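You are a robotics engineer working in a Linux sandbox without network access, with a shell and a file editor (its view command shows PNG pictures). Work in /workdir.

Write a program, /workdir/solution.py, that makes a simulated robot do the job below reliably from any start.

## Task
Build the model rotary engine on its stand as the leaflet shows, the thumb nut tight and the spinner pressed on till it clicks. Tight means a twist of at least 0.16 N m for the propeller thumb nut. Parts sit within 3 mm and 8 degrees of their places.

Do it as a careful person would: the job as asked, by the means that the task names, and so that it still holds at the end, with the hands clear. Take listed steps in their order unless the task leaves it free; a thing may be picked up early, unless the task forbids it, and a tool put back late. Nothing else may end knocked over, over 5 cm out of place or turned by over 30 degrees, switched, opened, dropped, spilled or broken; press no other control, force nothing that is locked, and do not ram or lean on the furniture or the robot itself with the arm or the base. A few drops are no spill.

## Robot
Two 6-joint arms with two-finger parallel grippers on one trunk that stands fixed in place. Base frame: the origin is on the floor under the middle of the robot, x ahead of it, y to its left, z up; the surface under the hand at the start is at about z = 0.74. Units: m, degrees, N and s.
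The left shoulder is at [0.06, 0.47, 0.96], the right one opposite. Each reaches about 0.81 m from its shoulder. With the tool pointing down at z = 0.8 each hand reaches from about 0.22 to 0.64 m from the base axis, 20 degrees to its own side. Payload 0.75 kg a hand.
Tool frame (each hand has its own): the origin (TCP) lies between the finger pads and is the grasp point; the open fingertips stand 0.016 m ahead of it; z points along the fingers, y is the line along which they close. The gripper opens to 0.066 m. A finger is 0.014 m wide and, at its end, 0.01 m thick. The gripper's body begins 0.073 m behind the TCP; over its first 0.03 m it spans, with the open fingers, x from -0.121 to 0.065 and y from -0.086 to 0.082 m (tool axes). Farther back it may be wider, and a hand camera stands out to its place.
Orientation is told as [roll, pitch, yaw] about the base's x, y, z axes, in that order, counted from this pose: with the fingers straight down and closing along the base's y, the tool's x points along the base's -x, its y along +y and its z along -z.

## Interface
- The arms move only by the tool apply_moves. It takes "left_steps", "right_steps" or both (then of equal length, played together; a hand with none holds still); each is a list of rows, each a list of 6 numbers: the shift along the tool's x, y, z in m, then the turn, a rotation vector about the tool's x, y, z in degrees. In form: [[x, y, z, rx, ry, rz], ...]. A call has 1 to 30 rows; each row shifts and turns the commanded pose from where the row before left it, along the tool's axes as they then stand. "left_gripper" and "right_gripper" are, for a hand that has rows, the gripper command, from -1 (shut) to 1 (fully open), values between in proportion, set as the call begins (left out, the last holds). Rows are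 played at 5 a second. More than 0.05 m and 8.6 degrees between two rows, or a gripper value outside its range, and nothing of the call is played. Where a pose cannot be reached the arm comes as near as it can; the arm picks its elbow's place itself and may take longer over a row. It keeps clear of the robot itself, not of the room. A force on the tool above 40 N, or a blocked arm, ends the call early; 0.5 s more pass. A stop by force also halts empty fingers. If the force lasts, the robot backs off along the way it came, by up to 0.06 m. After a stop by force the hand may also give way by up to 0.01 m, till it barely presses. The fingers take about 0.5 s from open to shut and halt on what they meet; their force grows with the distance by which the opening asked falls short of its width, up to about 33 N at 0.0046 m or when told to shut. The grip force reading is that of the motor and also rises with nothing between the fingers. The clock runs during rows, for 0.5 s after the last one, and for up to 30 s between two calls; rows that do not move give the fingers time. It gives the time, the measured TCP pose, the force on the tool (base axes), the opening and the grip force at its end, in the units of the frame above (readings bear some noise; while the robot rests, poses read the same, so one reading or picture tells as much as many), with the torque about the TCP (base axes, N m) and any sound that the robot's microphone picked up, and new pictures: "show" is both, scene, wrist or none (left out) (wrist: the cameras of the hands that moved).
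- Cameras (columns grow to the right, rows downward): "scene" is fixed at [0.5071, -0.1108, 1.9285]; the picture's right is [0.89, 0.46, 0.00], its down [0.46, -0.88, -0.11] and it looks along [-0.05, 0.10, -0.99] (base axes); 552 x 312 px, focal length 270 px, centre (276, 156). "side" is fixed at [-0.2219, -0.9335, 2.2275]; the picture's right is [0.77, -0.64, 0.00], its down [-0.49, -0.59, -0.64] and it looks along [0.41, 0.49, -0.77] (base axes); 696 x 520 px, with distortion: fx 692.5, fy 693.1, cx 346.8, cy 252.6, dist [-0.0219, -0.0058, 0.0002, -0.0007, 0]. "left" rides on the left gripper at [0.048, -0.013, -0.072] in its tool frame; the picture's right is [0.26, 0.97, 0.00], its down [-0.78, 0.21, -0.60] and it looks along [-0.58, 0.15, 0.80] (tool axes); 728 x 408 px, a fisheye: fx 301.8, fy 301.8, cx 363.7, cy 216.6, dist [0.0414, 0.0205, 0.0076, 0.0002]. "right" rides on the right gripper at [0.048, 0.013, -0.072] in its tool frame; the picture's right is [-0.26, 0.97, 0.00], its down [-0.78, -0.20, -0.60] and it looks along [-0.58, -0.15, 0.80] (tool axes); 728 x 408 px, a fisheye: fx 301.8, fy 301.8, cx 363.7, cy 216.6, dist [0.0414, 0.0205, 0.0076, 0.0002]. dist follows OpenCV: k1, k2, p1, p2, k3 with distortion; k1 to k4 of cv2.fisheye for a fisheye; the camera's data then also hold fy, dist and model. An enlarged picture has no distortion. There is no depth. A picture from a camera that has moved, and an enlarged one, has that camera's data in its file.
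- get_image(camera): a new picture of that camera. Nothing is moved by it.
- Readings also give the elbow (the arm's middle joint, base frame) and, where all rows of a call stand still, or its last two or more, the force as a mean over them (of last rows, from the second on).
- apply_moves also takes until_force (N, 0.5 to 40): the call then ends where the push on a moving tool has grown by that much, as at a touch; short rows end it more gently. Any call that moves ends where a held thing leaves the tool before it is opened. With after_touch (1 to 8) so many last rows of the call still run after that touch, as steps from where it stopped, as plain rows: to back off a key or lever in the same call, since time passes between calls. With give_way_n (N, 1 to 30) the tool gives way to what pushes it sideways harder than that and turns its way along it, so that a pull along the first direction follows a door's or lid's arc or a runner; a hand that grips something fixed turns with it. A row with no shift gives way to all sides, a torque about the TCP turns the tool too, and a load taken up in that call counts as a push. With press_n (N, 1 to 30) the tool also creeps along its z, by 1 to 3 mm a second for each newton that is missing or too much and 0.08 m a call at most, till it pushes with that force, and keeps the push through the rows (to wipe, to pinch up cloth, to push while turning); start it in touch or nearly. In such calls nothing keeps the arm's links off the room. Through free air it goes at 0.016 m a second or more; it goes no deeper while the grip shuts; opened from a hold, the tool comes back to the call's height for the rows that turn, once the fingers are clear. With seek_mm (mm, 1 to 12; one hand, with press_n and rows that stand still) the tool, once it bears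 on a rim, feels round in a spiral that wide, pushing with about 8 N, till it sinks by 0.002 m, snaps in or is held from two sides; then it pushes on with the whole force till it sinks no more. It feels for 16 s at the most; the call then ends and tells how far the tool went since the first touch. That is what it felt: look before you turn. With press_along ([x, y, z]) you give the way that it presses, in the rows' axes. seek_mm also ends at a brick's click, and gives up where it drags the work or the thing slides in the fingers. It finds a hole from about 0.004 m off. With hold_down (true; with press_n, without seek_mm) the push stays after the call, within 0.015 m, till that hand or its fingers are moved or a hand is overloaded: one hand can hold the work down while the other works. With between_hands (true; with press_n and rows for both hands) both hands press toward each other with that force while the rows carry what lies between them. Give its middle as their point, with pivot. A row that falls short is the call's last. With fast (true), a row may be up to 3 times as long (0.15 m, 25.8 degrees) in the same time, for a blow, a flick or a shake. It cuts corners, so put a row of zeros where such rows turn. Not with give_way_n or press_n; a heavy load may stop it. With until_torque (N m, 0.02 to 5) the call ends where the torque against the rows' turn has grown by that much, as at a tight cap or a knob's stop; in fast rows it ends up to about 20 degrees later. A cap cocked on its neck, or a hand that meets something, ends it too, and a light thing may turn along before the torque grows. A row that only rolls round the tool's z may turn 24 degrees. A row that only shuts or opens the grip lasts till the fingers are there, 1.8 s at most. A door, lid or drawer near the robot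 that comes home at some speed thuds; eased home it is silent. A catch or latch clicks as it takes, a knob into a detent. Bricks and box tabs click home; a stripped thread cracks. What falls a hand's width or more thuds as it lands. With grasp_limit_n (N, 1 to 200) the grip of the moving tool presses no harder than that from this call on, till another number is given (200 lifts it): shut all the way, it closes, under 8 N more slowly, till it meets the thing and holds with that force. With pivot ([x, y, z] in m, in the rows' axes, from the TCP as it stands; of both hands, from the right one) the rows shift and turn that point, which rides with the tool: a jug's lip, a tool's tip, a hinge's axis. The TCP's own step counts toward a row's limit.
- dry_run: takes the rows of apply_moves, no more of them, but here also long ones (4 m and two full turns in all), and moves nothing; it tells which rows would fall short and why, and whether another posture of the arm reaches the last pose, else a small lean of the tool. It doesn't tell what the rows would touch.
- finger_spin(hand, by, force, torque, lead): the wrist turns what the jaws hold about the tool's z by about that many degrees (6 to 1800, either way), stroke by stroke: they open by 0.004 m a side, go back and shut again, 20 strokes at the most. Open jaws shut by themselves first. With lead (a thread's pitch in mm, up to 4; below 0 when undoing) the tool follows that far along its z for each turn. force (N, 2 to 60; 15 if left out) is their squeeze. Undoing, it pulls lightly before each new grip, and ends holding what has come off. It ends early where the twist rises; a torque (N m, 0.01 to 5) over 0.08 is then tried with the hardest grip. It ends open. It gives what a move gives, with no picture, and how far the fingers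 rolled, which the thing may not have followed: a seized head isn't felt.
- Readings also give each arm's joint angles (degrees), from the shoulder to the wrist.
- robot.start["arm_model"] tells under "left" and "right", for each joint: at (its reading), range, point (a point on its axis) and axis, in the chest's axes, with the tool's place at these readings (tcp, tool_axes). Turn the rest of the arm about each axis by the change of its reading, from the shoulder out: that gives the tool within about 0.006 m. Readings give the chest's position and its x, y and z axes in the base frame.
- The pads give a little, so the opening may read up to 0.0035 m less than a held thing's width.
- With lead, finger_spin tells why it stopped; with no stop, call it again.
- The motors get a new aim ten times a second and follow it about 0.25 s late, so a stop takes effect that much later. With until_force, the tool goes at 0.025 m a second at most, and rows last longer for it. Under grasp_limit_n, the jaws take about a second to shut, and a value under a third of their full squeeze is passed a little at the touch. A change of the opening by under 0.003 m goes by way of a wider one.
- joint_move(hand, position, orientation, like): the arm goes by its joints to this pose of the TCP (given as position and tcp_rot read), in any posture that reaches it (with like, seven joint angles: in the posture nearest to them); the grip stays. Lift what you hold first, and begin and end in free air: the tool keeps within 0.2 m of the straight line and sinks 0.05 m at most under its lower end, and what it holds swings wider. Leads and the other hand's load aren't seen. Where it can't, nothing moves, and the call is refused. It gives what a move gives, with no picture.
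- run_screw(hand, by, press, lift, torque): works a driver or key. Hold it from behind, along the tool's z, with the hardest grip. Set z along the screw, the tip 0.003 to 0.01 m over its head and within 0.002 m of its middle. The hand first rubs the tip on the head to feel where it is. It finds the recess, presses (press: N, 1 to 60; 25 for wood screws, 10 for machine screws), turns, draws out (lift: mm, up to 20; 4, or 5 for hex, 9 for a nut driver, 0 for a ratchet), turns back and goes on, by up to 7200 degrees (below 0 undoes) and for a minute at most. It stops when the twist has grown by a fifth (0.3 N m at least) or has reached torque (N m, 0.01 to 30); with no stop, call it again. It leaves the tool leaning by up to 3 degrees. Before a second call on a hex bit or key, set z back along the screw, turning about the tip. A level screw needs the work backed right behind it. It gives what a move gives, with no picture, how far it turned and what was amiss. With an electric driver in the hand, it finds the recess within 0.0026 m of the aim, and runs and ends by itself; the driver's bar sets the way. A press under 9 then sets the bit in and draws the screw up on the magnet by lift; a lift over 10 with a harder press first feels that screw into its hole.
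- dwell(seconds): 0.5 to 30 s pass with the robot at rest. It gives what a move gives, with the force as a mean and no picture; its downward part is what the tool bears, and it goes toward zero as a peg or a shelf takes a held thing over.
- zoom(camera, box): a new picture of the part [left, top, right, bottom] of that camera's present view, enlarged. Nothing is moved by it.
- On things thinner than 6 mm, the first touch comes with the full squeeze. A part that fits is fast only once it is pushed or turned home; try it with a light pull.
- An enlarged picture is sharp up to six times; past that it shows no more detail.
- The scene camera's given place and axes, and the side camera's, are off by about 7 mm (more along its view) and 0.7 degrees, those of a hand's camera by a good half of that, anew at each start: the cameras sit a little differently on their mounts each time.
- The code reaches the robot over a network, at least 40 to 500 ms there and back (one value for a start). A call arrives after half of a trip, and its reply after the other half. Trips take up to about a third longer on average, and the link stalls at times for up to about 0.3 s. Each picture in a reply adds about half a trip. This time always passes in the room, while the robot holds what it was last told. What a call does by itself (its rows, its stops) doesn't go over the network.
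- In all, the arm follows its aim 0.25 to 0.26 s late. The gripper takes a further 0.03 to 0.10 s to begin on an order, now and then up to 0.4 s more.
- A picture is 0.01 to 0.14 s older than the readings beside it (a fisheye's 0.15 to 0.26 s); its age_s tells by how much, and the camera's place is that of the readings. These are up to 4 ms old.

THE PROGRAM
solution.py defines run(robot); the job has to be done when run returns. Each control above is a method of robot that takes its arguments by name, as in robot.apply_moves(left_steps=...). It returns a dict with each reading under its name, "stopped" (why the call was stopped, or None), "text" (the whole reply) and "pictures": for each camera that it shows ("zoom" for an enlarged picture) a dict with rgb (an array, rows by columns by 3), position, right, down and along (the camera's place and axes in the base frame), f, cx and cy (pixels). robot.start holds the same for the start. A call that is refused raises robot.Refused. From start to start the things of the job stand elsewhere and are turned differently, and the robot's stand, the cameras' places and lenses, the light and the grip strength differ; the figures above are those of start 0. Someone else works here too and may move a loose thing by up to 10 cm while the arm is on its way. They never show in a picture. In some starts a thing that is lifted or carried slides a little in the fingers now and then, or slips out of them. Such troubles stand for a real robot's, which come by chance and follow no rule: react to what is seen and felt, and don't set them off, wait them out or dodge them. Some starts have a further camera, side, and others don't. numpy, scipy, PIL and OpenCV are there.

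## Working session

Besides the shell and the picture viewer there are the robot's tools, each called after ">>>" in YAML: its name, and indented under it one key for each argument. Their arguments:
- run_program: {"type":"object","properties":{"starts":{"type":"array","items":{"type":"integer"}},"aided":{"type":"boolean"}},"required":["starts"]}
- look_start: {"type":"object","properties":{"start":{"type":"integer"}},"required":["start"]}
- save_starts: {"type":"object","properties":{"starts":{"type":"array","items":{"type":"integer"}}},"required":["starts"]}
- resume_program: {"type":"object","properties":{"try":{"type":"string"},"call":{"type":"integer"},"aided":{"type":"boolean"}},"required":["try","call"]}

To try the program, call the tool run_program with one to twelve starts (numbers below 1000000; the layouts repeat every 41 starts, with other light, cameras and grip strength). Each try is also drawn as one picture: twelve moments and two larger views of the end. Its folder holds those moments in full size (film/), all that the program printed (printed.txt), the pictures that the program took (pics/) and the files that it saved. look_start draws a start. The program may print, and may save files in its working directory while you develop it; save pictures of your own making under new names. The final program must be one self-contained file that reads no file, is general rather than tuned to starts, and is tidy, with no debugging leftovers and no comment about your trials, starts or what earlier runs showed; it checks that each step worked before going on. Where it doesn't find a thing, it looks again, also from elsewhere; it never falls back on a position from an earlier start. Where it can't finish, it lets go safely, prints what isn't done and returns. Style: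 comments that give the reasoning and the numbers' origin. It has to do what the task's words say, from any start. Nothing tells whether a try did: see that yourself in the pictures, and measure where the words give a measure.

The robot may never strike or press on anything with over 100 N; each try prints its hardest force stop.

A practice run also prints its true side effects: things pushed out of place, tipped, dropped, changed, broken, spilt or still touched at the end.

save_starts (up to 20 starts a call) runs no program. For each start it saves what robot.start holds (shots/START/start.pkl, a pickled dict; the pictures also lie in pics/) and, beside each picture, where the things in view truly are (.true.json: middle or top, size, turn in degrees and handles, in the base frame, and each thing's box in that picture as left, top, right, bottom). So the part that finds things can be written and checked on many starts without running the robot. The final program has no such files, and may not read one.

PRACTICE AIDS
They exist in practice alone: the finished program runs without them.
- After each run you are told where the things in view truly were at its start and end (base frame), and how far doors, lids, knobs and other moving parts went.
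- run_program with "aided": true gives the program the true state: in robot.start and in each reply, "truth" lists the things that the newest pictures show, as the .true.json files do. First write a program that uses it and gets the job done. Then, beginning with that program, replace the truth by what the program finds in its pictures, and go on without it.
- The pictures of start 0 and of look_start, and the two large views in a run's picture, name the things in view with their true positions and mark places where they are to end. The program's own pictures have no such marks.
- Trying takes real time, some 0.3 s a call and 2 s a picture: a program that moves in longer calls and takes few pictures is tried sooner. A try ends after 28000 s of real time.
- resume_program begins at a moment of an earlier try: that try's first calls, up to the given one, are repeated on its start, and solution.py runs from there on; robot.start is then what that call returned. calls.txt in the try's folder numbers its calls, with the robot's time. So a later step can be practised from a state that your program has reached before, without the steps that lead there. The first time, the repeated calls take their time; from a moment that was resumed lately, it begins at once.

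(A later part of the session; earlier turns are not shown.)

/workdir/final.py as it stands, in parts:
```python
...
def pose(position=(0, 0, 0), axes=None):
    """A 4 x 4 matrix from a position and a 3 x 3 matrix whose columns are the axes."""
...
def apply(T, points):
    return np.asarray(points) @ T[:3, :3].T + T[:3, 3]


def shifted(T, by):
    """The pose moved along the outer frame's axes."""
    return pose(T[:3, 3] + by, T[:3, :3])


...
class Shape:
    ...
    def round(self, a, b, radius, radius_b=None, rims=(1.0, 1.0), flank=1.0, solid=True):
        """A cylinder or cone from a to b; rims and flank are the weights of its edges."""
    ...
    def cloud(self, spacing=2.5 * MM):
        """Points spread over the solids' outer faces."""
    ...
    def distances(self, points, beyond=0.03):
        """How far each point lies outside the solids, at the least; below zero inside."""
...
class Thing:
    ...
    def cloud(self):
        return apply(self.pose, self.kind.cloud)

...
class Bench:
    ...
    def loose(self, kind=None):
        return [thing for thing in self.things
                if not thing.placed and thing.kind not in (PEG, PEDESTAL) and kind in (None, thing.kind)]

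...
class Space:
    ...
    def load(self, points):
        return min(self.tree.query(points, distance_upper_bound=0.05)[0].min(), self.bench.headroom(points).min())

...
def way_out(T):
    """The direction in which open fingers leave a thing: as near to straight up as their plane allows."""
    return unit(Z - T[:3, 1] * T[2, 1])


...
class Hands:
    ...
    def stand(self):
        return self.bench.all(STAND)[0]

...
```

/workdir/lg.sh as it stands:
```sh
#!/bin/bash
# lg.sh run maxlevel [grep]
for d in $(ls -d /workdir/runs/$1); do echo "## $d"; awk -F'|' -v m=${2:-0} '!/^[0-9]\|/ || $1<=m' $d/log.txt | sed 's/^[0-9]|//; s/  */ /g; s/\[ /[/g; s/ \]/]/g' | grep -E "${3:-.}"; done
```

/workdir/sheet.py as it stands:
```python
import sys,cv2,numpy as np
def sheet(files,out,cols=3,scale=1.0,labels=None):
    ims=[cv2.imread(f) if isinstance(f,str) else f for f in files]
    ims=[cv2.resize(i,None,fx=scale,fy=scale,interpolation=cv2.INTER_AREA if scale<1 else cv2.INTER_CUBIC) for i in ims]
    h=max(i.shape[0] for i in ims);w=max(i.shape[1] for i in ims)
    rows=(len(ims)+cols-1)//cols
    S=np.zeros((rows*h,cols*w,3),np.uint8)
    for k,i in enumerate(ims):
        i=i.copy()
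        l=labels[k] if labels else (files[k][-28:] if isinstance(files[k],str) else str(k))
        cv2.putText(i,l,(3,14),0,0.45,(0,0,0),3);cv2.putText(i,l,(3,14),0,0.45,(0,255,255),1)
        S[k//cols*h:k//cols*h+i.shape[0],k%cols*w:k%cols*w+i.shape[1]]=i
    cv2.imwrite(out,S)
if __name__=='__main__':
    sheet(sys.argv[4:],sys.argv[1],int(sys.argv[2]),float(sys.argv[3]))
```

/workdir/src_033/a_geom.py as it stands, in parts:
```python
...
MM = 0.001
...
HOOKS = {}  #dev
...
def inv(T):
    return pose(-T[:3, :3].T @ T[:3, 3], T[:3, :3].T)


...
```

```bash
cd /workdir; ./lg.sh '033*511' 1 | cut -c1-170 | grep -vE 'bearings|align|slide' | head -110; cat t23.py | head -40
```

```text
## /workdir/runs/033_start511
42|73 stand [525.11 180.27 0.08] yaw 30 tilt 0 merit 0.69
42|73 mounting ring [625.66 404.16 -0.65] yaw 0 tilt 0 merit 0.62
42|73 intake pipe ring [585.46 577.45 0.01] yaw 2 tilt 0 merit 0.61
42|73 propeller [362.22 180.24 9.36] yaw 90 tilt 0 merit 0.74
42|73 push rod ring [636.45 -194.61 -0.07] yaw 0 tilt 1 merit 0.88
42|73 crankcase [609.17 48.22 -0.11] yaw 67 tilt 0 merit 0.82
42|73 crankcase cover [439.21 -7.79 -0.09] yaw 35 tilt 0 merit 0.85
42|73 propeller boss [362.11 5.1 0.25] yaw 0 tilt 0 merit 0.77
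42|73 cylinder [416.88 593.44 10.5] yaw -2 tilt 0 merit 0.83
42|73 cylinder [359.18 572.46 10.5] yaw 118 tilt 0 merit 0.82
42|73 cylinder [364.68 385.48 10.5] yaw 8 tilt 0 merit 0.80
42|73 cylinder [523.09 362.26 10.5] yaw 134 tilt 0 merit 0.80
42|73 cylinder [520.12 307.54 10.5] yaw -38 tilt 0 merit 0.79
42|73 cylinder [412.07 490.24 10.5] yaw -162 tilt 0 merit 0.78
42|73 cylinder [649. 307.85 10.5] yaw -110 tilt 0 merit 0.77
42|73 cylinder [437.84 351.52 10.5] yaw -130 tilt 0 merit 0.76
42|73 cylinder [323.12 491.58 10.5] yaw -110 tilt 0 merit 0.68
42|73 thumb nut [469.33 66.5 0.48] yaw -0 tilt 0 merit 0.85
42|73 washer [440.25 -174.85 8.8] yaw 0 tilt 0 merit 0.85
42|73 spinner [393.97 -149.59 0.08] yaw 0 tilt 0 merit 0.67
42|73 == checkpoint survey 42 cpu 72 rss 293
42|73 STEP room round the stand
53|115 inspect cylinder [648.58 308.15 9.4] z [-0.01 0. 1.] merit 0.75
53|115 choose cylinder left cost 1.5 end lean 15 z [0. 0.26 -0.97] tip [27. 2. -6.] at [555. 463. 10.] roll 0 2
58|126 before [-0.44 0.32 0.18 0.04 0.15 -0.3] share 0.56
65|133 at grasp [-1.03 0.67 -0.65 0.12 0.6 -0.12]
66|135 shut 53.2 26.9 [-1.34 0.14 -0.85 0.18 0.56 -0.13]
71|139 grip [-0.31 -0.15 0.25 0.39 1.34 -0.15] [0.67 0.67 0.67 0.67] opening 53.2 lean 16 [26.49 0.54 -6.92]
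71|139 choose cylinder left cost 0.4 end lean 16 z [-0. 0.27 -0.96] tip [26. 1. -7.] at [555. 463. 10.] roll 0 1
78|151 grip [0.16 -0. -0.21 0.13 -0.42 0.05] [0.68 0.68] opening 53.2 lean 15 [26.5 0.3 -6.65]
83|156 put down [0.56 0.84 0.23 -0.08 0.22 -0.09]
85|159 == checkpoint room_round_the_stand 85 cpu 87 rss 293
85|159 STEP mounting ring
95|170 inspect mounting ring [625.6 404.23 0.11] z [-0. -0. 1.] merit 0.66
95|170 choose mounting ring left cost 2.0 z [-0. -0.71 -0.71] tip [-0. -4. 5.] at [525. 180. 26.] roll -0 960
101|199 before [-0.23 0.13 -0.28 -0.08 0.14 -0.] share 0.82
106|204 at grasp [-0.02 -0.37 -0.63 0.25 -0.37 0.32]
107|206 shut 49.4 25.9 [0.18 -0.86 -0.74 0.08 -0.49 0.31]
110|208 grip [-0.14 -0.56 -0.3 -0.12 0.02 -0.01] [0.78 0.78] opening 49.4 [0.17 -4.54 4.73]
110|208 choose mounting ring left cost 0.3 z [0.01 -0.7 -0.71] tip [0. -5. 5.] at [525. 180. 26.] roll -0 1
111|216 watch [-0.94 -0.21 0.26] 0.28 own [0.36 0.93] hidden 0.06
121|230 grip [-0.08 0.13 0.07 0.04 -0.03 0.] [0.75 0.75] opening 49.4 [0.31 -4.61 4.66]
121|230 grip [0.01 0.01 0. -0. -0.05 0.01] [0.82 0.82] opening 49.4 [0.3 -4.62 4.66]
121|230 model [-0.04 -0.11 -0.09 -0.23] [0.65 0.6]
126|237 over [-0.16 0.28 3.25 0.17 0.41 -0.01] True
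132|241 grip [-0.02 -0.01 -0.09 -0.01 0.06 -0.02] [0.75 0.75] opening 49.4 [0.31 -4.6 4.65]
132|241 grip [0.01 0.01 -0. 0.04 -0.03 0.] [0.82 0.82] opening 49.4 [0.31 -4.61 4.65]
132|241 model [0.25 -0.33 -0.24 -0.23] [0.68 0.67]
133|243 over [-0.07 0.05 5.04 0.17 0.29 0.04] True
141|249 grip [0.01 0.01 -0.24 -0.05 0.03 -0.] [0.74 0.74] opening 49.4 [0.31 -4.62 4.65]
141|249 entry [0.01 0.37 -12.58] seen [0.02 0.37 -13.04 -0.75 -1.6 -0.36]
148|256 grip [-0.01 0.02 0.02 -0.06 0.04 -0.] [0.72 0.72] opening 49.4 [0.34 -4.64 4.62]
148|256 down [0.84 0.29 -0.23 0.01 -0.08 0.18]
156|263 placed [0.68 0.51 0. -0. 0.03 -0.03] [0.71 0.7]
156|263 == checkpoint mounting_ring 156 cpu 120 rss 293
156|263 STEP intake pipe ring
167|282 inspect intake pipe ring [585.69 577.74 0.7] z [0. -0. 1.] merit 0.67
167|282 choose intake pipe ring left cost 2.0 z [-0.2 0.54 -0.82] tip [-1. 3. 10.] at [525. 180. 38.] roll 0 527
172|310 before [-0.05 -0.27 -0.4 -0.01 -0.05 -0.01] share 0.84
179|317 at grasp [-0.99 -0.22 -1.05 -0.04 0.29 0.09]
180|319 shut 46.0 26.5 [-0.99 -0.31 -1.46 0.51 0.2 -0.2]
183|321 grip [-0.76 0.05 -0.94 0.09 -0.08 -0.25] [0.81 0.81] opening 46.0 [-0.49 3.39 9.51]
183|321 choose intake pipe ring left cost 0.2 z [-0.2 0.54 -0.81] tip [-0. 3. 10.] at [525. 180. 38.] roll 0 1
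186|346 watch [-0.94 -0.21 0.26] 0.28 own [0.01 1.] hidden 0.12
195|358 grip [0.01 0.01 -0.07 0.02 -0.05 -0.05] [0.81 0.81] opening 46.0 [-0.49 3.39 9.59]
195|358 grip [0.01 -0.02 0. -0.12 -0.07 0.12] [0.77 0.77] opening 46.0 [-0.48 3.4 9.58]
195|358 model [-0.27 -0.19 0.72 -0.] [0.86 0.37]
200|365 over [-0.09 -0.45 4.02 -0.12 -0.08 0.08] True
206|369 grip [-0.01 0.03 0.71 0.13 0.06 -0.13] [0.82 0.82] opening 46.0 [-0.48 3.4 9.59]
206|369 grip [0. 0.01 0. -0.09 -0.04 0.06] [0.76 0.76] opening 46.0 [-0.5 3.42 9.59]
206|369 model [-0.21 -0.35 0.04 -0.] [0.85 0.42]
213|379 over [0.38 -0.25 5.21 0.03 -0.16 -0.1] True
219|383 grip [0. 0.02 0.05 0.1 0.04 -0.07] [0.81 0.81] opening 46.0 [-0.49 3.42 9.58]
219|383 entry [0.57 0.53 -8.35] seen [0.56 0.43 -8.4 -0.08 -1.79 -0.49]
232|396 grip [-0.02 0.08 0.03 0.04 0.02 -0.01] [0.79 0.79] opening 46.0 [-0.54 3.48 9.55]
232|396 down [0.42 0.12 -0.29 -0.1 0.14 0.16]
242|405 placed [-0.19 0.24 -0.13 0.08 -0.06 0.32] [0.75 0.75]
242|405 == checkpoint intake_pipe_ring 242 cpu 163 rss 293
242|405 STEP crankcase
253|429 inspect crankcase [608.84 48.06 0.54] z [0. -0. 1.] merit 0.92
253|429 TROUBLE no hand can take the crankcase as it lies
267|455 model [0.29 0.24 -0.46 0.57] [0.68 0.72]
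277|468 inspect crankcase [608.93 48.02 0.52] z [0. 0. 1.] merit 0.86
277|468 TROUBLE no hand can take the crankcase as it lies
291|495 model [0.03 0.15 -0.4 -0.05] [0.68 0.7]
301|509 inspect crankcase [608.76 48.31 0.61] z [0. -0. 1.] merit 0.91
301|509 TROUBLE no hand can take the crankcase as it lies
315|535 model [-0.19 0.18 -0.38 0.01] [0.68 0.7]
325|548 inspect crankcase [608.95 47.99 0.46] z [0. 0. 1.] merit 0.81
325|548 TROUBLE no hand can take the crankcase as it lies
339|572 model [-0.16 -0.3 -0.35 0.09] [0.67 0.71]
350|586 inspect crankcase [609.07 48.09 0.47] z [0. -0. 1.] merit 0.86
350|586 TROUBLE no hand can take the crankcase as it lies
364|611 model [0.02 0.21 -0.34 0.02] [0.68 0.71]
374|623 inspect crankcase [608.88 48.04 0.35] z [0. -0. 1.] merit 0.92
374|623 TROUBLE no hand can take the crankcase as it lies
374|623 Stopped, because no hand can take the crankcase as it lies. Not done: crankcase, cylinder 1, cylinder 2, cylinder 3, cylinder 4, cylinder 5, cylinder 6, cylinder 
from dev3 import *
HOOKS['log']=lambda *a,**k:print(*a)
for s,ck in ((410,'survey'),(411,'survey'),(432,'survey'),(432,'cylinder_5')):
    job,n=pickle.load(open('runs/030_start%d/ck_%s.pkl'%(s,ck),'rb')); b=job.bench
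    c=job.stand.pose[:3,3]; print(s,c,b.leaflet,b.middle)
    for t in b.loose(CYLINDER):
        if t.middle[0]>0.59:
            t0=time.time(); print(t.middle/MM,heading(t.pose)/DEG); m=choose(b,job.arms,t,spots(b,t)); print(bool(m),time.time()-t0, m and m.grasp[0,1])
```

```bash
cd /workdir; ./lg.sh '033*506' 1 'stand \[' ; ./lg.sh '033*506' 2 | awk -F'|' '$1>=660 && $1<=790' | grep -vE 'slid|align' | cut -c1-190 | head -90
```

```text
## /workdir/runs/033_start506
42|72 stand [505.4 20.33 -0.04] yaw 30 tilt 0 merit 0.69
661|983 bearings left True [0.01 0. 0.01 -0. 0.01 0.] [0.32 0.06 0.27 -0.01 0.11 -0.01]
661|983 pic 126 bearings
663|985 grip [0.02 0.14 -0.01 0.13 0.03 0.] [0.74 0.74] opening 19.7 lean -0 [30.06 -0.16 -6.2]
666|988 sink [-0.15 -0.77 9.05 -0.3 -0.63 0.5] [-0.36 0.29]
667|989 sink [-0.17 -0.09 4.11 -0.74 -1.08 0.47] [-0.36 0.17]
668|990 sink [0. -0.36 1.59 -1.17 -1.4 0.49] [-0.36 0.22]
669|990 sink [0.14 -0.05 0.48 -1.27 -1.49 0.51] [-0.36 0.24]
670|991 sink [0.34 -0.04 0.49 -1.37 -1.55 0.53] [-0.36 0.34]
671|992 sink [0.56 -0.25 0.58 -1.44 -1.62 0.53] [-0.36 0.34]
671|992 put down [0.61 -0.51 -0.09 -1.44 -1.62 0.53]
676|1002 bearings left True [0.01 0. -0.03 0. 0. -0.] [0.19 0.21 -0.06 0.01 0.02 -0.02]
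676|1002 pic 127 bearings
681|1007 bearings left True [-0.01 0. 0.02 -0. 0. 0.] [-0.08 0.2 0.03 -0.02 0.02 0.03]
681|1007 pic 128 bearings
683|1009 pic 129 inspect
683|1009 pic 130 inspect
683|1009 inspect cylinder [395.69 82.38 10.9] z [-0. -0. 1.] merit 0.74
683|1009 choose cylinder right cost 0.7 lean 0 z [-0.38 0. -0.92] tip [28. 0. -5.] at [505. -4. 66.] roll 0 2
687|1023 bearings right True [-0.04 -0.03 0.02 0.01 0.01 -0.] [0. -0.28 0.04 0.05 0.05 -0.]
687|1023 pic 131 bearings
690|1025 before [0.14 0.32 -0.06 0.03 0.12 -0.15] share 0.56
690|1025 pic 132 before
693|1028 sink [0.98 0.32 13.35 -0. -0.33 -0.46] [0.04 0.19]
694|1029 sink [1.14 0.51 8.27 0.64 -0.91 -0.02] [0.37 0.06]
695|1030 sink [2.02 1.66 7.65 1.16 -1.23 -0.29] [0.8 0.28]
696|1031 sink [1.77 1.81 7.72 1.22 -1.29 -0.31] [0.8 0.59]
697|1032 sink [1.25 1.19 7.51 1.24 -1.41 -0.23] [2. 0.58]
698|1032 sink [0.66 0.51 7.24 1.18 -1.38 -0.24] [2. 0.71]
699|1033 sink [0.69 0.14 6.69 1.48 -1.7 -0.02] [2. 0.63]
699|1033 TROUBLE the fingers do not get down beside the cylinder
708|1050 bearings left True [-0.01 0.02 -0.01 0. 0. 0.] [0.03 0.15 0.04 0.01 -0.02 -0.03]
708|1050 pic 133 bearings
713|1056 bearings left True [0.01 -0.01 0.03 -0. -0. 0.] [0.04 0.09 0.17 -0.02 -0.01 0.01]
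713|1056 pic 134 bearings
715|1058 model [-2.81 -6.49 0.08 5.44] [0.67 0.67]
715|1058 pic 135 stand
715|1058 pic 136 stand
715|1058 choose cylinder right cost 0.9 lean 0 z [-0.38 0. -0.92] tip [28. 0. -5.] at [502. -11. 66.] roll 0 2
718|1066 bearings left True [0. -0.02 -0.08 0.01 -0. -0.] [0.24 0.35 0.06 -0.01 0.02 -0.03]
718|1066 pic 137 bearings
723|1072 bearings left True [0.02 -0.01 0.01 -0. 0. -0.] [0.03 0.06 0.07 -0.03 -0.02 -0.04]
723|1072 pic 138 bearings
725|1073 pic 139 inspect
725|1073 pic 140 inspect
725|1073 inspect cylinder [395.64 82.37 10.75] z [-0. 0. 1.] merit 0.75
725|1073 choose cylinder right cost 0.9 lean 0 z [-0.38 0. -0.92] tip [28. 0. -5.] at [502. -11. 66.] roll 0 2
729|1088 bearings right True [0.01 -0.01 0.04 -0. -0.01 -0.] [-0.08 0.21 0.15 -0.11 -0.08 -0.02]
729|1088 pic 141 bearings
731|1089 before [-0.14 -0.06 0.07 -0.04 -0.03 -0.04] share 0.65
731|1089 pic 142 before
734|1092 sink [-0.3 -0.1 12.29 -0.29 0.39 -0.17] [-0.08 -0.02]
735|1093 sink [1.32 1.61 9.75 0.08 0.01 -0.26] [0.32 0.24]
736|1094 sink [2.37 2.72 8.36 0.99 -0.74 -0.31] [2. 0.68]
737|1094 sink [1.47 1.77 8.32 1.09 -1.01 0.16] [2. 0.68]
738|1095 sink [0.97 0.48 7.64 1.03 -1.08 0.23] [2. 0.91]
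739|1096 sink [1.39 0.74 6.69 2.07 -1.6 0.22] [2. 0.71]
740|1097 sink [1.32 0.84 6.56 2.21 -1.77 0.19] [2. 0.91]
741|1098 sink [1.02 0.73 6.43 2.38 -1.98 0.07] [2. 0.82]
742|1099 sink [1.03 0.56 6.2 2.5 -2.15 0.14] [2. 1.05]
743|1099 sink [1.15 0.39 6.11 2.82 -2.28 0.28] [2. 1.13]
743|1099 TROUBLE the fingers do not get down beside the cylinder
752|1117 bearings left True [0.02 0. 0.02 -0. 0. -0.] [0.05 -0.01 0.2 0.01 -0.02 0.01]
752|1117 pic 143 bearings
757|1123 bearings left True [-0.01 0.01 0.02 -0. -0. 0.] [0.06 0.12 0.2 0. -0.01 0.]
757|1123 pic 144 bearings
760|1125 model [0.14 -0.1 0.03 0.51] [0.69 0.69]
760|1125 pic 145 stand
760|1125 pic 146 stand
760|1125 choose cylinder right cost 1.1 lean 0 z [-0.38 0. -0.92] tip [28. 0. -5.] at [503. -11. 66.] roll 0 3
763|1134 bearings left True [0.01 0. -0.03 0. 0. -0.] [0.15 0.17 -0.02 -0.03 0.02 -0.02]
763|1134 pic 147 bearings
768|1140 bearings left True [0. 0. -0.01 0. 0. 0.] [-0.06 0.03 -0.14 -0. -0.01 0.03]
768|1140 pic 148 bearings
770|1141 pic 149 inspect
770|1141 pic 150 inspect
770|1141 inspect cylinder [393.77 81.35 10.48] z [-0. 0. 1.] merit 0.75
770|1141 choose cylinder right cost 1.0 lean 0 z [-0.38 0. -0.92] tip [28. 0. -5.] at [503. -11. 66.] roll 0 2
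774|1156 bearings right True [0.01 0.01 0.01 -0. 0. -0.] [0.1 0.12 0.2 -0.04 0.04 -0.02]
774|1156 pic 151 bearings
776|1157 before [0.09 0.18 0.07 0.06 0.21 -0.18] share 0.56
776|1157 pic 152 before
782|1163 sink [-0.53 0.43 16.76 0.13 0.28 -0.12] [0.01 -0.21]
783|1164 sink [-0.51 0.43 8.76 0.06 0.3 -0.33] [0.02 -0.21]
784|1165 sink [0.57 -0.94 0.7 -0.1 0.4 -0.1] [-0.15 0.06]
784|1165 at grasp [0.57 -0.94 0.7 -0.1 0.4 -0.1]
785|1166 shut 19.7 25.2 [1.69 -0.35 0.65 0.03 0.14 -0.35]
```

```bash
cd /workdir; ./lg.sh '033*496' 2 | awk -F'|' '$1>=1535 && $1<=1625' | grep -vE 'slid ' | cut -c1-190 | head -90; cat pv.py
```

```text
1536|2272 bearings left True [-0. 0. 0.03 -0. -0. -0.] [-0.05 -0.04 0.37 0. 0.01 -0.]
1536|2272 pic 308 bearings
1541|2275 grip [0.06 0.13 -0.1 0.26 -0.17 -0.11] [0.68 0.68] opening 20.0 lean -0 [29.68 -0.17 -5.26]
1541|2275 align right [1.91 -0.63 1.2] share 0.76
1541|2275 grip [-0.01 0.02 0.07 -0.05 0.14 -0.05] [0.73 0.73] opening 20.0 lean -0 [29.69 -0.17 -5.26]
1541|2275 model [0.44 -0.17 0.05 -1.2] [0.9 0.86]
1541|2275 pic 309 relate
1541|2275 pic 310 relate
1547|2284 over [-0.43 0.16 2.92 0.51 0.59 0.07] True
1551|2286 grip [-0. 0.02 -0.02 -0.01 -0.16 -0.08] [0.68 0.68] opening 20.0 lean -0 [29.67 -0.14 -5.26]
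1551|2286 align right [1.71 -0.67 0.34] share 0.72
1551|2286 grip [-0.02 0.03 0.08 0.01 0.2 -0.08] [0.71 0.71] opening 20.0 lean -0 [29.69 -0.15 -5.26]
1551|2286 model [0.2 -0.3 0.35 -1.02] [0.89 0.38]
1551|2286 pic 311 relate
1551|2286 pic 312 relate
1552|2290 over [-0.35 0.23 2.94 0.1 -0. -0.12] True
1553|2291 sink [0.01 0.11 2.95 -0.01 -0.22 -0.13] [0.23 -0.41]
1554|2292 sink [0.44 -0.26 1.59 -0.15 -0.4 -0.13] [0.23 -0.21]
1555|2293 sink [0.57 -0.19 1.51 -0.14 -0.43 -0.13] [0.23 0.02]
1556|2294 sink [0.55 -0. -1.84 -0.26 -0.55 -0.06] [0.23 0.02]
1557|2294 sink [0.04 0.1 -1.02 -0.2 -0.51 -0.03] [0.23 -0.14]
1559|2295 grip [-0.03 0.01 0.28 -0.03 -0.13 -0.01] [0.7 0.7] opening 20.0 lean -0 [29.7 -0.15 -5.24]
1559|2295 entry [0.13 0.07 -5.17] seen [0.07 0.09 -4.9 -0.23 -0.65 -0.05]
1560|2297 slide [-0.36 1.07 0.07 0.04 0.56 0.51] 0
1562|2298 grip [-0.03 0.04 0.02 -0.01 0.05 -0.06] [0.7 0.69] opening 20.0 lean -0 [29.71 -0.17 -5.23]
1562|2298 down [-0.32 1.09 0.15 -0.01 0.69 0.41]
1570|2305 align right [2.34 1.58 0.78] share 0.84
1570|2305 align left [0.33 0.48 0.41] share 0.94
1570|2305 placed [-0.13 0.59 0.23 -0.68 1.97 1.14] [0.69 0.59]
1570|2305 pic 313 placed
1570|2305 pic 314 placed
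1570|2305 == checkpoint cylinder_8 1570 cpu 621 rss 319
1570|2305 STEP cylinder 9
1570|2305 choose cylinder left cost 3.2 lean 7 z [0.13 0.13 -0.98] tip [30. 0. -3.] at [525. 119. 66.] roll 0 106
1573|2316 bearings left True [0.01 -0.01 -0.04 -0. -0. -0.] [0.24 0. -0.24 0.02 -0.02 -0.03]
1573|2316 pic 315 bearings
1578|2322 bearings left True [0.01 -0. 0.04 -0.01 0. -0.] [0.26 0.28 -0.1 0.01 0.01 -0.01]
1578|2322 pic 316 bearings
1580|2323 pic 317 inspect
1580|2323 pic 318 inspect
1580|2323 inspect cylinder [421.58 206.41 10.34] z [-0. 0. 1.] merit 0.67
1580|2323 choose cylinder left cost 3.2 lean 7 z [0.13 0.13 -0.98] tip [30. 0. -3.] at [525. 119. 66.] roll 0 95
1583|2331 bearings left True [0.02 0.01 0. -0. -0. 0.] [0.33 0.11 0.2 -0.01 -0. -0.]
1583|2331 pic 319 bearings
1585|2332 before [-0.19 0.03 0.06 -0.19 0.14 -0.05] share 0.58
1585|2332 pic 320 before
1587|2334 sink [-0.71 2.07 15.4 -0.16 -0.25 0.62] [0.1 -0.]
1588|2335 sink [-1.49 1.91 5.79 0.02 0.02 0.85] [-0.05 -0.1]
1589|2336 sink [-0.16 0.23 1.7 -0.05 -0.01 0.87] [0.07 -0.21]
1590|2337 sink [0.44 -0.29 0.21 -0.05 -0.01 0.84] [-0.02 -0.06]
1590|2337 at grasp [0.44 -0.29 0.21 -0.05 -0.01 0.84]
1591|2339 shut 20.7 23.7 [1.65 -2.02 0.27 -0.4 0.02 0.9]
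1594|2341 grip [-0.21 0.1 -0.11 1.04 1.22 0.38] [0.71 0.72 0.72 0.71] opening 20.7 lean 9 [29.89 0.47 -3.19]
1594|2341 pic 321 grip
1594|2341 choose cylinder left cost 5.5 lean 9 z [0.12 0.16 -0.98] tip [30. 0. -3.] at [525. 119. 66.] roll 0 1
1598|2375 watch [-0.28 -0.9 0.32] 0.36 own [0.98 -0.2] hidden 0.00
1602|2382 bearings left True [-0.09 0.03 0.05 -0. -0.01 0.] [-1.82 0.56 0.67 -0.04 -0.06 0.02]
1602|2382 pic 322 bearings
1608|2386 grip [-0.02 0.03 0.27 0.15 -0.07 -0.02] [0.68 0.67] opening 20.7 lean 9 [29.91 0.45 -3.48]
1608|2386 align right [-1.16 -0.27 0.56] share 0.63
1608|2386 grip [0. 0.04 0.05 0.37 0.03 -0.08] [0.65 0.65] opening 20.7 lean 9 [29.92 0.43 -3.48]
1608|2386 model [-0.01 0.31 -0.13 0.21] [0.1 0.1]
1608|2386 pic 323 relate
1608|2386 pic 324 relate
1609|2390 !! [] stopped in row 2 (left hand): the force on the tool passed its limit at 41 N (the readings are from after the stop); the commanded pose is now the measured one
1609|2390 TROUBLE the left arm was stopped: stopped in row 2 (left hand): the force on the tool passed its limit at 41 N (the readings are from after the stop); the commanded pose is now the
1616|2396 grip [-0.02 -0.04 0.01 -0.44 0.13 0.09] [0.66 0.66 0.66 0.66] opening 20.8 lean 9 [29.93 0.47 -3.46]
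1616|2396 pic 325 grip
1616|2396 choose cylinder left cost 1.4 lean 9 z [0.13 0.16 -0.98] tip [30. 0. -3.] at [559. 241. 10.] roll 0 1
1620|2417 bearings left True [0. -0.01 -0. 0. -0. 0.] [0.11 -0.12 0.07 0.07 0.02 0.02]
1620|2417 pic 326 bearings
1622|2418 grip [0.12 0.01 -0.06 0.31 -0.29 0.04] [0.72 0.72] opening 20.7 lean 10 [30.04 0.54 -3.35]
1625|2422 sink [0.97 -0.19 9.34 -0.02 -0.48 -0.15] [-0.36 0.32]
"""python3 pv.py run cols scale idx... -> v/a.png with overlays (idx may be a tag; suffix r = raw)"""
from dev3 import *
from sheet import sheet
run=sorted(glob.glob('/workdir/runs/'+sys.argv[1]))[-1]; L=pickle.load(open(run+'/views.pkl','rb')); ims=[];lab=[]
for a in sys.argv[4:]:
    raw=a[0].isdigit() and a.endswith('r'); a=a[:-1] if raw else a
    ix=range(int(a.split('-')[0]),int(a.split('-')[-1])+1) if a[0].isdigit() else [i for i,d in enumerate(L) if d['tag']==a]
    for i in ix:
        d=L[i]; v=View.__new__(View); v.__dict__.update(d); v._slopes={}; v.blind=None; v.rgb=cv2.imread(d['file'])[...,::-1].copy()
        im=overlay(v,[] if raw else [(KINDS[n].sketch,inv(v.pose)@T) for n,T in d['things']],own_fingers(v)); k=728/max(im.shape)
        ims.append(cv2.resize(im,None,fx=k,fy=k)); lab.append('%d %s %s'%(i,d['tag'],d.get('side','')[:1]))
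sheet(ims,'/workdir/v/a.png',int(sys.argv[2]),float(sys.argv[3]),lab)
```

```bash
cd /workdir; cat src/e_parts.py
```

```text
from d_shape import *

# ---------------------------------------------------------------- the kit and the hand
# Sizes are in millimetres, measured on enlarged pictures against the mat's grid.
# A disc's frame lies in the middle of its underside, with x toward one of its holes.

BORE, HOLE, HOLE_CIRCLE = 4.35, 2.32, 14
SHAFT_TOP, THREAD_START, ROD_TOP = 153, 121, 93.5
NINTHS = np.arange(9) * 40 * DEG


def disc(radius, height, holes=False, bevel=0.0, foot=0.5):
    shape = Shape()
    shape.round([0, 0, 0], [0, 0, height - bevel], radius, rims=(foot, 0.5 if bevel else 1), flank=0.7)
    if bevel:
        shape.circle([0, 0, height], radius - bevel, weight=0.7)
    bores(shape, height, holes)
    return shape


def bores(shape, height, holes):
    shape.circle([0, 0, height], BORE, weight=1.5, count=24)
    for angle in NINTHS[::3] if holes else ():
        shape.circle(HOLE_CIRCLE * radial(angle) + Z * height, HOLE, weight=1.5)


def stand_shape():
    shape = Shape()
    shape.round([0, 0, 0], [0, 0, 14], 65, rims=(0.5, 1))
    shape.round([0, 0, 14], [0, 0, 26], 24, rims=(0.3, 0.7))
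    for low, high in ((26, ROD_TOP), (ROD_TOP, THREAD_START), (THREAD_START, SHAFT_TOP - 2)):
        shape.round([0, 0, low], [0, 0, high], 4, rims=(0, 0), flank=1.5)
    shape.round([0, 0, SHAFT_TOP - 2], [0, 0, SHAFT_TOP], 4, 3, rims=(0.5, 1.5), flank=0)
    for foot in HOLE_CIRCLE * radial(NINTHS[::3]):
        shape.round(foot + Z * 26, foot + Z * (ROD_TOP - 2.5), 2, rims=(0, 0), flank=1.5)
        shape.round(foot + Z * (ROD_TOP - 2.5), foot + Z * ROD_TOP, 2, 1, rims=(0, 0.5), flank=0)
    return shape


def ring_shape():
    shape = Shape()
    shape.round([0, 0, 0], [0, 0, 11.4], 25.9, rims=(0.8, 0.5), solid=False)
    shape.circle([0, 0, 12], 25.3, weight=0.5)
    shape.round([0, 0, 0], [0, 0, 12], 16.4, rims=(0.7, 1), flank=0, solid=False)
    for angle in np.arange(0, 360, 30) * DEG:
        piece = np.r_[25.9 * radial(angle + np.arange(3) * 15 * DEG), 17.1 * radial(angle + np.array([0, 30]) * DEG)]
        shape.solid(np.r_[piece, piece + Z * 12])
    return shape


def intake_shape():
    shape = disc(23, 16, holes=True)
    for out in radial(NINTHS):
        shape.round(23 * out + Z * 3.5, 66 * out + Z * 3.5, 2.3, rims=(0, 0), flank=0.3)
        shape.round(66 * out + Z * 3.5, 72.5 * out + Z * 7, 2.3, rims=(0, 0), flank=0)
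        shape.round(73 * out + Z * 7, 74 * out + Z * 13.5, 2.35, rims=(0, 0.6), flank=0)
    return shape


def crankcase_shape():
    """Nine faces, each with a T-slot that is open at the top."""
    shape, half = Shape(), 33 * np.tan(20 * DEG)
    slot = [(33, 4.38), (29, 4.38), (29, 7.2), (24.6, 7.2)]
    for angle in NINTHS:
        R = turn(Z * angle).T
        rim = [(33, half)] + slot + [(x, -y) for x, y in slot[::-1]] + [(33, -half)]
        shape.lines(np.c_[rim, np.full(len(rim), 20)] @ R, spacing=1.0)
        shape.lines(np.array([[33, -half, 0], [33, half, 0]]) @ R, weight=0.3)
        shape.lines(np.array([[33, -4.38, 20], [33, -4.38, 4], [33, 4.38, 4], [33, 4.38, 20]]) @ R, weight=0.5, spacing=1.5)
    corners = 33 / np.cos(20 * DEG) * radial(NINTHS + 20 * DEG)
    shape.solid(np.r_[corners, corners + Z * 20])
    bores(shape, 20, True)
    return shape


def cylinder_shape(barrel=1.0, fins=True):
    """Its frame lies on its axis at the flange's back, with x toward the head and z along the rocker post.

    barrel is the weight of the round edges, which say nothing about how it is rolled.
    """
    shape = Shape()
    shape.block([0, -6.8, -7.9], [3.5, 6.8, 7.9], 1.2)
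    shape.block([3.9, -3.8, -7.8], [8.2, 3.8, 7.8], 0.7)
    shape.block([49.8, -1.5, 6], [53.4, 1.5, 17.7], 1.5)
    shape.round([8.2, 0, 0], [10.4, 0, 0], 9.8, rims=(barrel, barrel), flank=barrel)
    shape.round([10.4, 0, 0], [49.7, 0, 0], 7.8, rims=(0, 0), flank=0.7 * barrel)
    if fins:
        for x in 18 + 2.39 * np.arange(13):
            shape.round([x, 0, 0], [x + 0.85, 0, 0], 10.3, rims=(0.2, 0.2), flank=0.5)
    else:
        shape.round([18, 0, 0], [47.6, 0, 0], 10.2, rims=(0.5 * barrel, 0.3 * barrel), flank=1.5 * barrel)
    shape.round([49.7, 0, 0], [52.7, 0, 0], 9.4, 8.4, rims=(0.4 * barrel, 0.7 * barrel), flank=barrel)
    shape.round([53, 0, 0], [60.5, 0, 0], 1.4, rims=(0, 0), flank=barrel)
    return shape


def cover_shape():
    shape = disc(32.5, 10, holes=True, foot=0.3)
    for out in radial(NINTHS):
        shape.circle(28 * out + Z * 11.2, 1.9, weight=0.25)
    return shape


def push_rod_shape():
    shape = disc(21, 14, holes=True)
    for out in radial(NINTHS):
        shape.round(21 * out + Z * 2, 79.5 * out + Z * 2, 1.1, rims=(0, 0), flank=0.25)
    return shape


def propeller_shape():
    """The blades lie along x and are twisted: their leading edge is the higher one."""
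    shape = disc(17, 14, bevel=0.5)
    sections = [(17, 9.3, 9.0, 3), (28, 8, 8, 4.5), (50, 12.5, 11.7, 5), (78, 15.7, 14.3, 4.5), (104, 14.8, 13.6, 3.5),
                (122, 9.3, 8.5, 2), (130, 3.3, 2.2, 0.5)]
    for R in (np.eye(3), turn(Z * np.pi)):
        leading = np.array([[x, front, 7 + rise] for x, front, _, rise in sections]) @ R
        trailing = np.array([[x, -back, 7 - rise] for x, _, back, rise in sections]) @ R
        shape.lines(np.r_[leading, trailing[::-1]], weight=0.3, spacing=3)
        for i in range(len(sections) - 1):
            corners = np.r_[leading[i:i + 2], trailing[i:i + 2]]
            shape.solid(np.r_[corners - Z * 1.5, corners + Z * 0.1])
    return shape


def nut_shape():
    """A knurled wheel on a narrow collar."""
    shape = Shape()
    shape.round([0, 0, 0], [0, 0, 4.5], 8, rims=(0.2, 0), flank=0.2)
    shape.round([0, 0, 4.5], [0, 0, 13.5], 14.9, rims=(0.7, 1), flank=0.7)
    bores(shape, 13.5, False)
    return shape


class SpinnerShape(Shape):
    """Half an egg on a low drum."""

    FOOT, RADII = Z * 7.5, np.array([11.05, 11.05, 15])

    def __init__(self):
        super().__init__()
        self.round(0 * Z, self.FOOT, self.RADII[0])
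        self.solid([self.FOOT + self.RADII * (radial(way) * np.cos(up) + Z * np.sin(up))
                    for way in np.arange(0, 360, 24) * DEG for up in np.arange(0, 81, 20) * DEG])

    def outline(self, eye):
        """Scaled by its radii the egg is a ball, whose outline is a circle."""
        e, angles = (eye / MM - self.FOOT) / self.RADII, np.arange(60)[:, None] * 6 * DEG
        u, v = square_to(unit(e))
        points = e / (e @ e) + np.sqrt(max(1 - 1 / (e @ e), 0)) * (u * np.cos(angles) + v * np.sin(angles))
        egg = (self.FOOT + points * self.RADII) * MM, unit((v * np.cos(angles) - u * np.sin(angles)) * self.RADII), np.full(60, 0.8)
        return [np.r_[drum, more[points[:, 2] > 0]] for drum, more in zip(super().outline(eye), egg)]


def peg_shape(radius, height):
    shape = Shape()
    shape.round([0, 0, 0], [0, 0, height], radius, rims=(0.5, 0), flank=1)
    shape.round([0, 0, height], [0, 0, height + 0.5], radius, radius - 0.8, rims=(0, 1), flank=0, solid=False)
    if radius > 5:      # a pedestal carries a pin
        shape.round([0, 0, height], [0, 0, height + 7], 3.4, rims=(0, 0), flank=0.5)
    return shape


class Kind:
    """A kind of thing. It looks the same after a turn by 1/fold of a circle; fold 0 means round.

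    radius and height are its hub's, seat the height of its underside in the finished model.
    """

    def __init__(self, name, shape, colour, radius, height, fold=0, seat=None, sketch=None):
        self.name, self.shape, self.sketch, self.colour, self.fold = name, shape, sketch or shape, colour, fold
        self.radius, self.height, self.seat = radius * MM, height * MM, seat and seat * MM
        self.middle = 28 * MM * X if fold == 1 else self.height / 2 * Z
        # The error of a distance judged by apparent size, as a share; of the stand, close views show only the shaft.
        self.blur = 0.15 / {'stand': 4, 'cylinder': 20}.get(name, radius)
        self.cloud = self.sketch.cloud(2.5 * MM if radius < 50 else 3.5 * MM)


STAND = Kind('stand', stand_shape(), 'dark', 65, 14, 3)
RING = Kind('mounting ring', ring_shape(), 'red', 26, 12, 0, 26)
INTAKE = Kind('intake pipe ring', intake_shape(), 'copper', 23, 16, 3, 38)
CRANKCASE = Kind('crankcase', crankcase_shape(), 'steel', 33, 20, 3, 54)
CYLINDER = Kind('cylinder', cylinder_shape(), 'dark', 10.5, 10.5, 1, sketch=cylinder_shape(fins=False))
CYLINDER_ENDS = cylinder_shape(0, fins=False)
COVER = Kind('crankcase cover', cover_shape(), 'steel', 32.5, 10, 3, 74)
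PUSH_RODS = Kind('push rod ring', push_rod_shape(), 'steel', 21, 14, 3, 84)
BOSS = Kind('propeller boss', disc(18.9, 10, bevel=0.5, foot=0.8), 'dark', 19, 10, 0, 98)
PROPELLER = Kind('propeller', propeller_shape(), 'wood', 17, 14, 2, 108)
WASHER = Kind('washer', disc(18, 4, bevel=0.5, foot=0.3), 'steel', 18, 4, 0, 122)
NUT = Kind('thumb nut', nut_shape(), 'bright brass', 15, 13.5, 0, 127)
SPINNER = Kind('spinner', SpinnerShape(), 'steel', 11, 7.5, 0, 143.7)
PEG = Kind('peg', peg_shape(3.5, 8), 'pine', 3.5, 8)
PEDESTAL = Kind('pedestal', peg_shape(9, 9), 'pine', 9, 9)

TIP = np.array([3.3, 0, 16.3]) * MM       # the middle of the fingertips' edge in the tool's frame
TIP_WIDTH = 10.4 * MM
EYE = np.array([48, 0, -72]) * MM         # where a hand's camera rides, but for 13 mm to one side


def finger_shape():
    """The finger on the +y side, when shut: a wedge that widens and thickens toward its root."""
    shape = Shape()
    inner = [[5.2, 0, 0], [17.8, 3.5, -35.6], [29, 7, -78]]
    outer = [[4.7, 2.4, 0], [13, 17, -35.6], [29, 27, -78]]
    for i in (0, 1):
        side = np.array(inner[i:i + 2] + outer[i:i + 2])
        shape.solid(np.r_[side, side * [-1, 1, 1]] + TIP / MM)
    return shape


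def body_shape(side):
    """The rest of the hand: the rail, the motor housing, the fisheye camera and the dummy camera opposite it."""
    shape, y = Shape(), -13 if side == 'left' else 13
    shape.solid([[x * w, s * 78, z] for x in (-1, 1) for s in (-1, 1) for w, z in ((24, -72), (35, -102))])
    for low, high in (([-30, -50, -76], [30, 50, -60]), ([-38, -42, -230], [38, 42, -100]),
                      ([38, y - 14, -103], [65, y + 14, -74]), ([-122, -23, -145], [-61, 23, -94]),
                      ([-70, -23, -135], [-35, 23, -86])):
        shape.block(low, high, 0)
    return shape


FINGER = finger_shape()
BODIES = {side: body_shape(side) for side in ('left', 'right')}


def fingers_shape(opening):
    return Shape().add(FINGER, pose(Y * opening / 2)).add(FINGER, pose(-Y * opening / 2, np.diag([1, -1, 1])))
```

```bash
cd /workdir; python3 pv.py '033*506' 3 0.6 129 131r 132 135 141r 142
```

```text
(no output)
```

View /workdir/v/a.png

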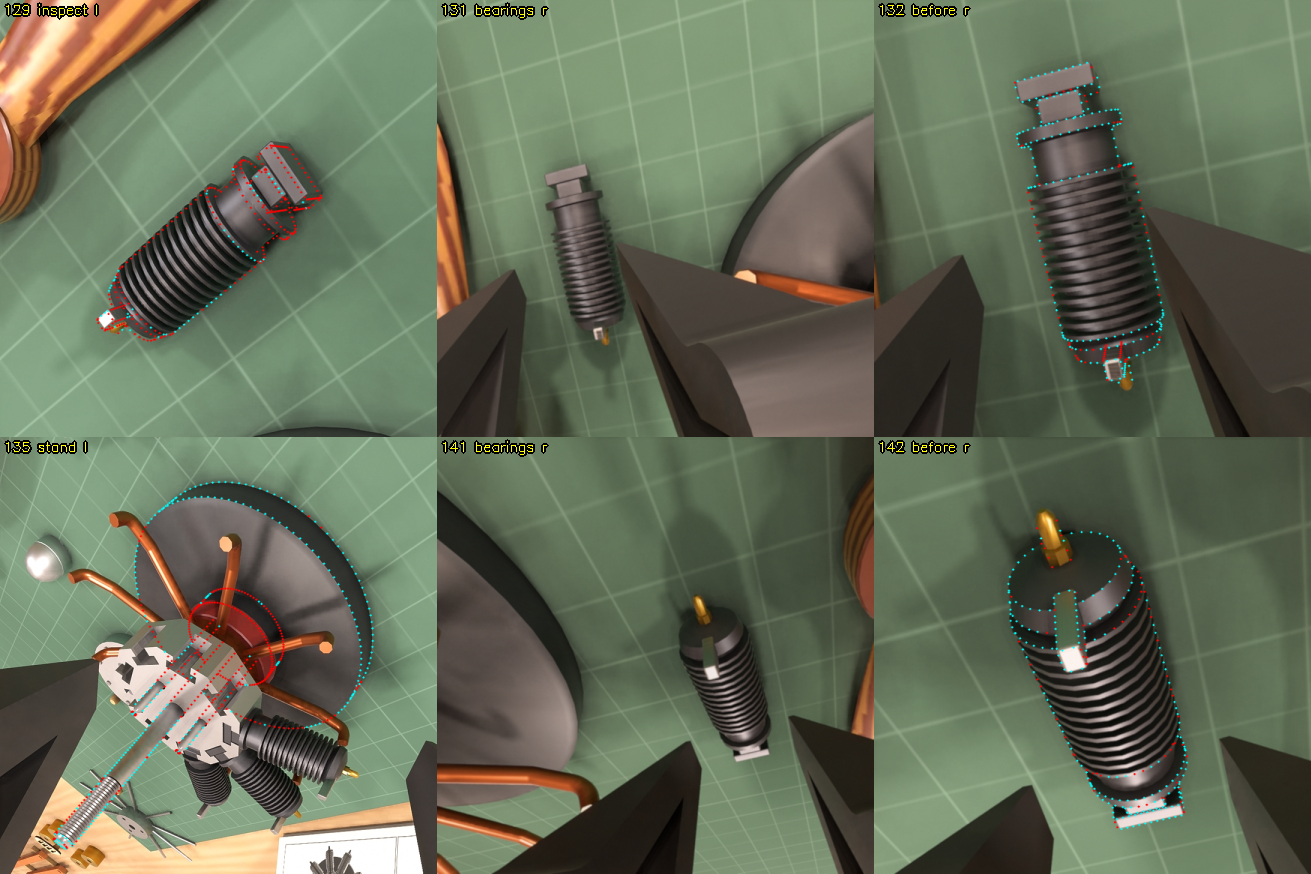

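```bash
cd /workdir; cat > t30.py <<'E'
from dev3 import *
HOOKS['log']=lambda *a,**k:None
def rep(job,T,opening,side,skip=()):
    for t in job.bench.things:
        if t in skip: continue
        P=t.cloud(); L=apply(inv(T),P)
        folded=np.c_[L[:,0],np.abs(L[:,1])-opening/2,L[:,2]]
        for nm,d in (('finger',FINGER.distances(folded)),('body',BODIES[side].distances(L))):
            i=d.argmin()
            if d[i]<0.02: print('   ',t.kind.name,nm,'%.1f'%(d[i]/MM),'tool',np.round(L[i]/MM),'world',np.round(P[i]/MM))
def views(run): return pickle.load(open(glob.glob('runs/'+run)[0]+'/views.pkl','rb'))
job,n=pickle.load(open(glob.glob('runs/033*506')[0]+'/ck_cylinder_3.pkl','rb')); L=views('033*506')
for i in (132,142,152):
    d=L[i]; C=d['things'][0][1]; T=d['tool']; print(i,'tool',np.round(T[:3,3]/MM),np.round(T[:3,:3],2).tolist(),'op',d['opening'])
    tip=apply(C,np.array([28,0,-5])*MM); G=shifted(T,tip-apply(T,TIP))
    for up in (8,):
        print(' up',up); rep(job,shifted(G,way_out(G)*up*MM),d['opening'],'right',job.bench.loose())
    if i==132:
        print(job.stand.pose[:3,3]); S=L[135]['things'][0][1]; ch=S@inv(job.stand.pose)
        for p in job.bench.things:
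            if p.placed: p.pose=ch@p.pose
job,n=pickle.load(open(glob.glob('runs/033*496')[0]+'/ck_cylinder_8.pkl','rb')); L=views('033*496')
d=L[320]; C=d['things'][0][1]; T=d['tool']; print('496 pick',np.round(T[:3,3]/MM),np.round(T[:3,:3],2).tolist(),d['opening'])
tip=apply(C,np.array([30,0,-3])*MM); G=shifted(T,tip-apply(T,TIP))
for up in (0,15,35): print(' up',up); rep(job,shifted(G,way_out(G)*up*MM),d['opening'],'left',job.bench.loose())
for i in (321,322,324):
    d=L[i]; T=d['tool']; print(i,d['side'],np.round(T[:3,3]/MM),np.round(T[:3,:3],2).tolist()); rep(job,T,d['opening'],d['side'],job.bench.loose())
E
python3 t30.py; python3 pv.py '033*496' 3 0.6 317r 319r 321r 322r 323 324
```

```text
132 tool [393.  44.  52.] [[-0.01, 1.0, -0.01], [0.93, 0.02, 0.38], [0.38, -0.01, -0.93]] op 0.0287
 up 8
    stand body 16.4 tool [  5.  94. -63.] world [491.  28.  88.]
    intake pipe ring finger 7.8 tool [-25.  36. -36.] world [433.  10.  52.]
    crankcase body 9.5 tool [-30.  86. -62.] world [483.  -4.  74.]
[ 0.51  0.02 -0.  ]
142 tool [394.  49.  51.] [[0.01, -1.0, -0.01], [-0.93, -0.01, 0.37], [-0.37, 0.0, -0.93]] op 0.0285
 up 8
    stand body 13.3 tool [  9. -91. -66.] world [488.  20.  88.]
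    intake pipe ring finger 4.2 tool [ -1. -37. -22.] world [433.  45.  51.]
    intake pipe ring body 18.0 tool [ 48. -35. -42.] world [432.  -8.  51.]
    crankcase body 11.7 tool [ 32. -79. -60.] world [476.   0.  74.]
152 tool [390.  39.  43.] [[0.03, 1.0, -0.0], [0.93, -0.03, 0.36], [0.36, -0.01, -0.93]] op 0.0284
 up 8
    stand body 16.6 tool [  2.  95. -65.] world [488.  20.  88.]
    intake pipe ring finger 6.7 tool [ 10.  40. -22.] world [433.  45.  51.]
    intake pipe ring body 18.7 tool [-39.  40. -41.] world [432.  -8.  51.]
    crankcase body 9.3 tool [-31.  86. -63.] world [478.  -9.  74.]
496 pick [396. 200.  58.] [[-0.87, -0.49, -0.04], [-0.48, 0.86, -0.17], [0.12, -0.13, -0.98]] 0.0287
 up 0
    intake pipe ring finger 16.5 tool [-10. -51. -23.] world [434. 161.  51.]
    cylinder finger 9.0 tool [ -3. -45. -39.] world [425. 165.  67.]
    cylinder body 5.0 tool [ -5. -53. -55.] world [432. 162.  83.]
    cylinder body 15.7 tool [-45. -65. -44.] world [472. 169.  70.]
 up 15
    cylinder finger 11.1 tool [ -5. -45. -24.] world [425. 165.  67.]
    cylinder body 19.9 tool [ -7. -53. -40.] world [432. 162.  83.]
 up 35
    cylinder finger 17.0 tool [ -7. -45.  -4.] world [425. 165.  67.]
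321 left [401. 192.  58.] [[-0.86, -0.51, -0.04], [-0.49, 0.85, -0.19], [0.13, -0.15, -0.98]]
    cylinder finger 14.8 tool [ -6. -37.  -4.] world [425. 165.  67.]
322 left [547. 106. 127.] [[0.97, -0.17, 0.17], [-0.18, -0.98, 0.11], [0.14, -0.14, -0.98]]
324 left [546. 105. 127.] [[0.97, -0.17, 0.17], [-0.19, -0.98, 0.11], [0.14, -0.14, -0.98]]
```

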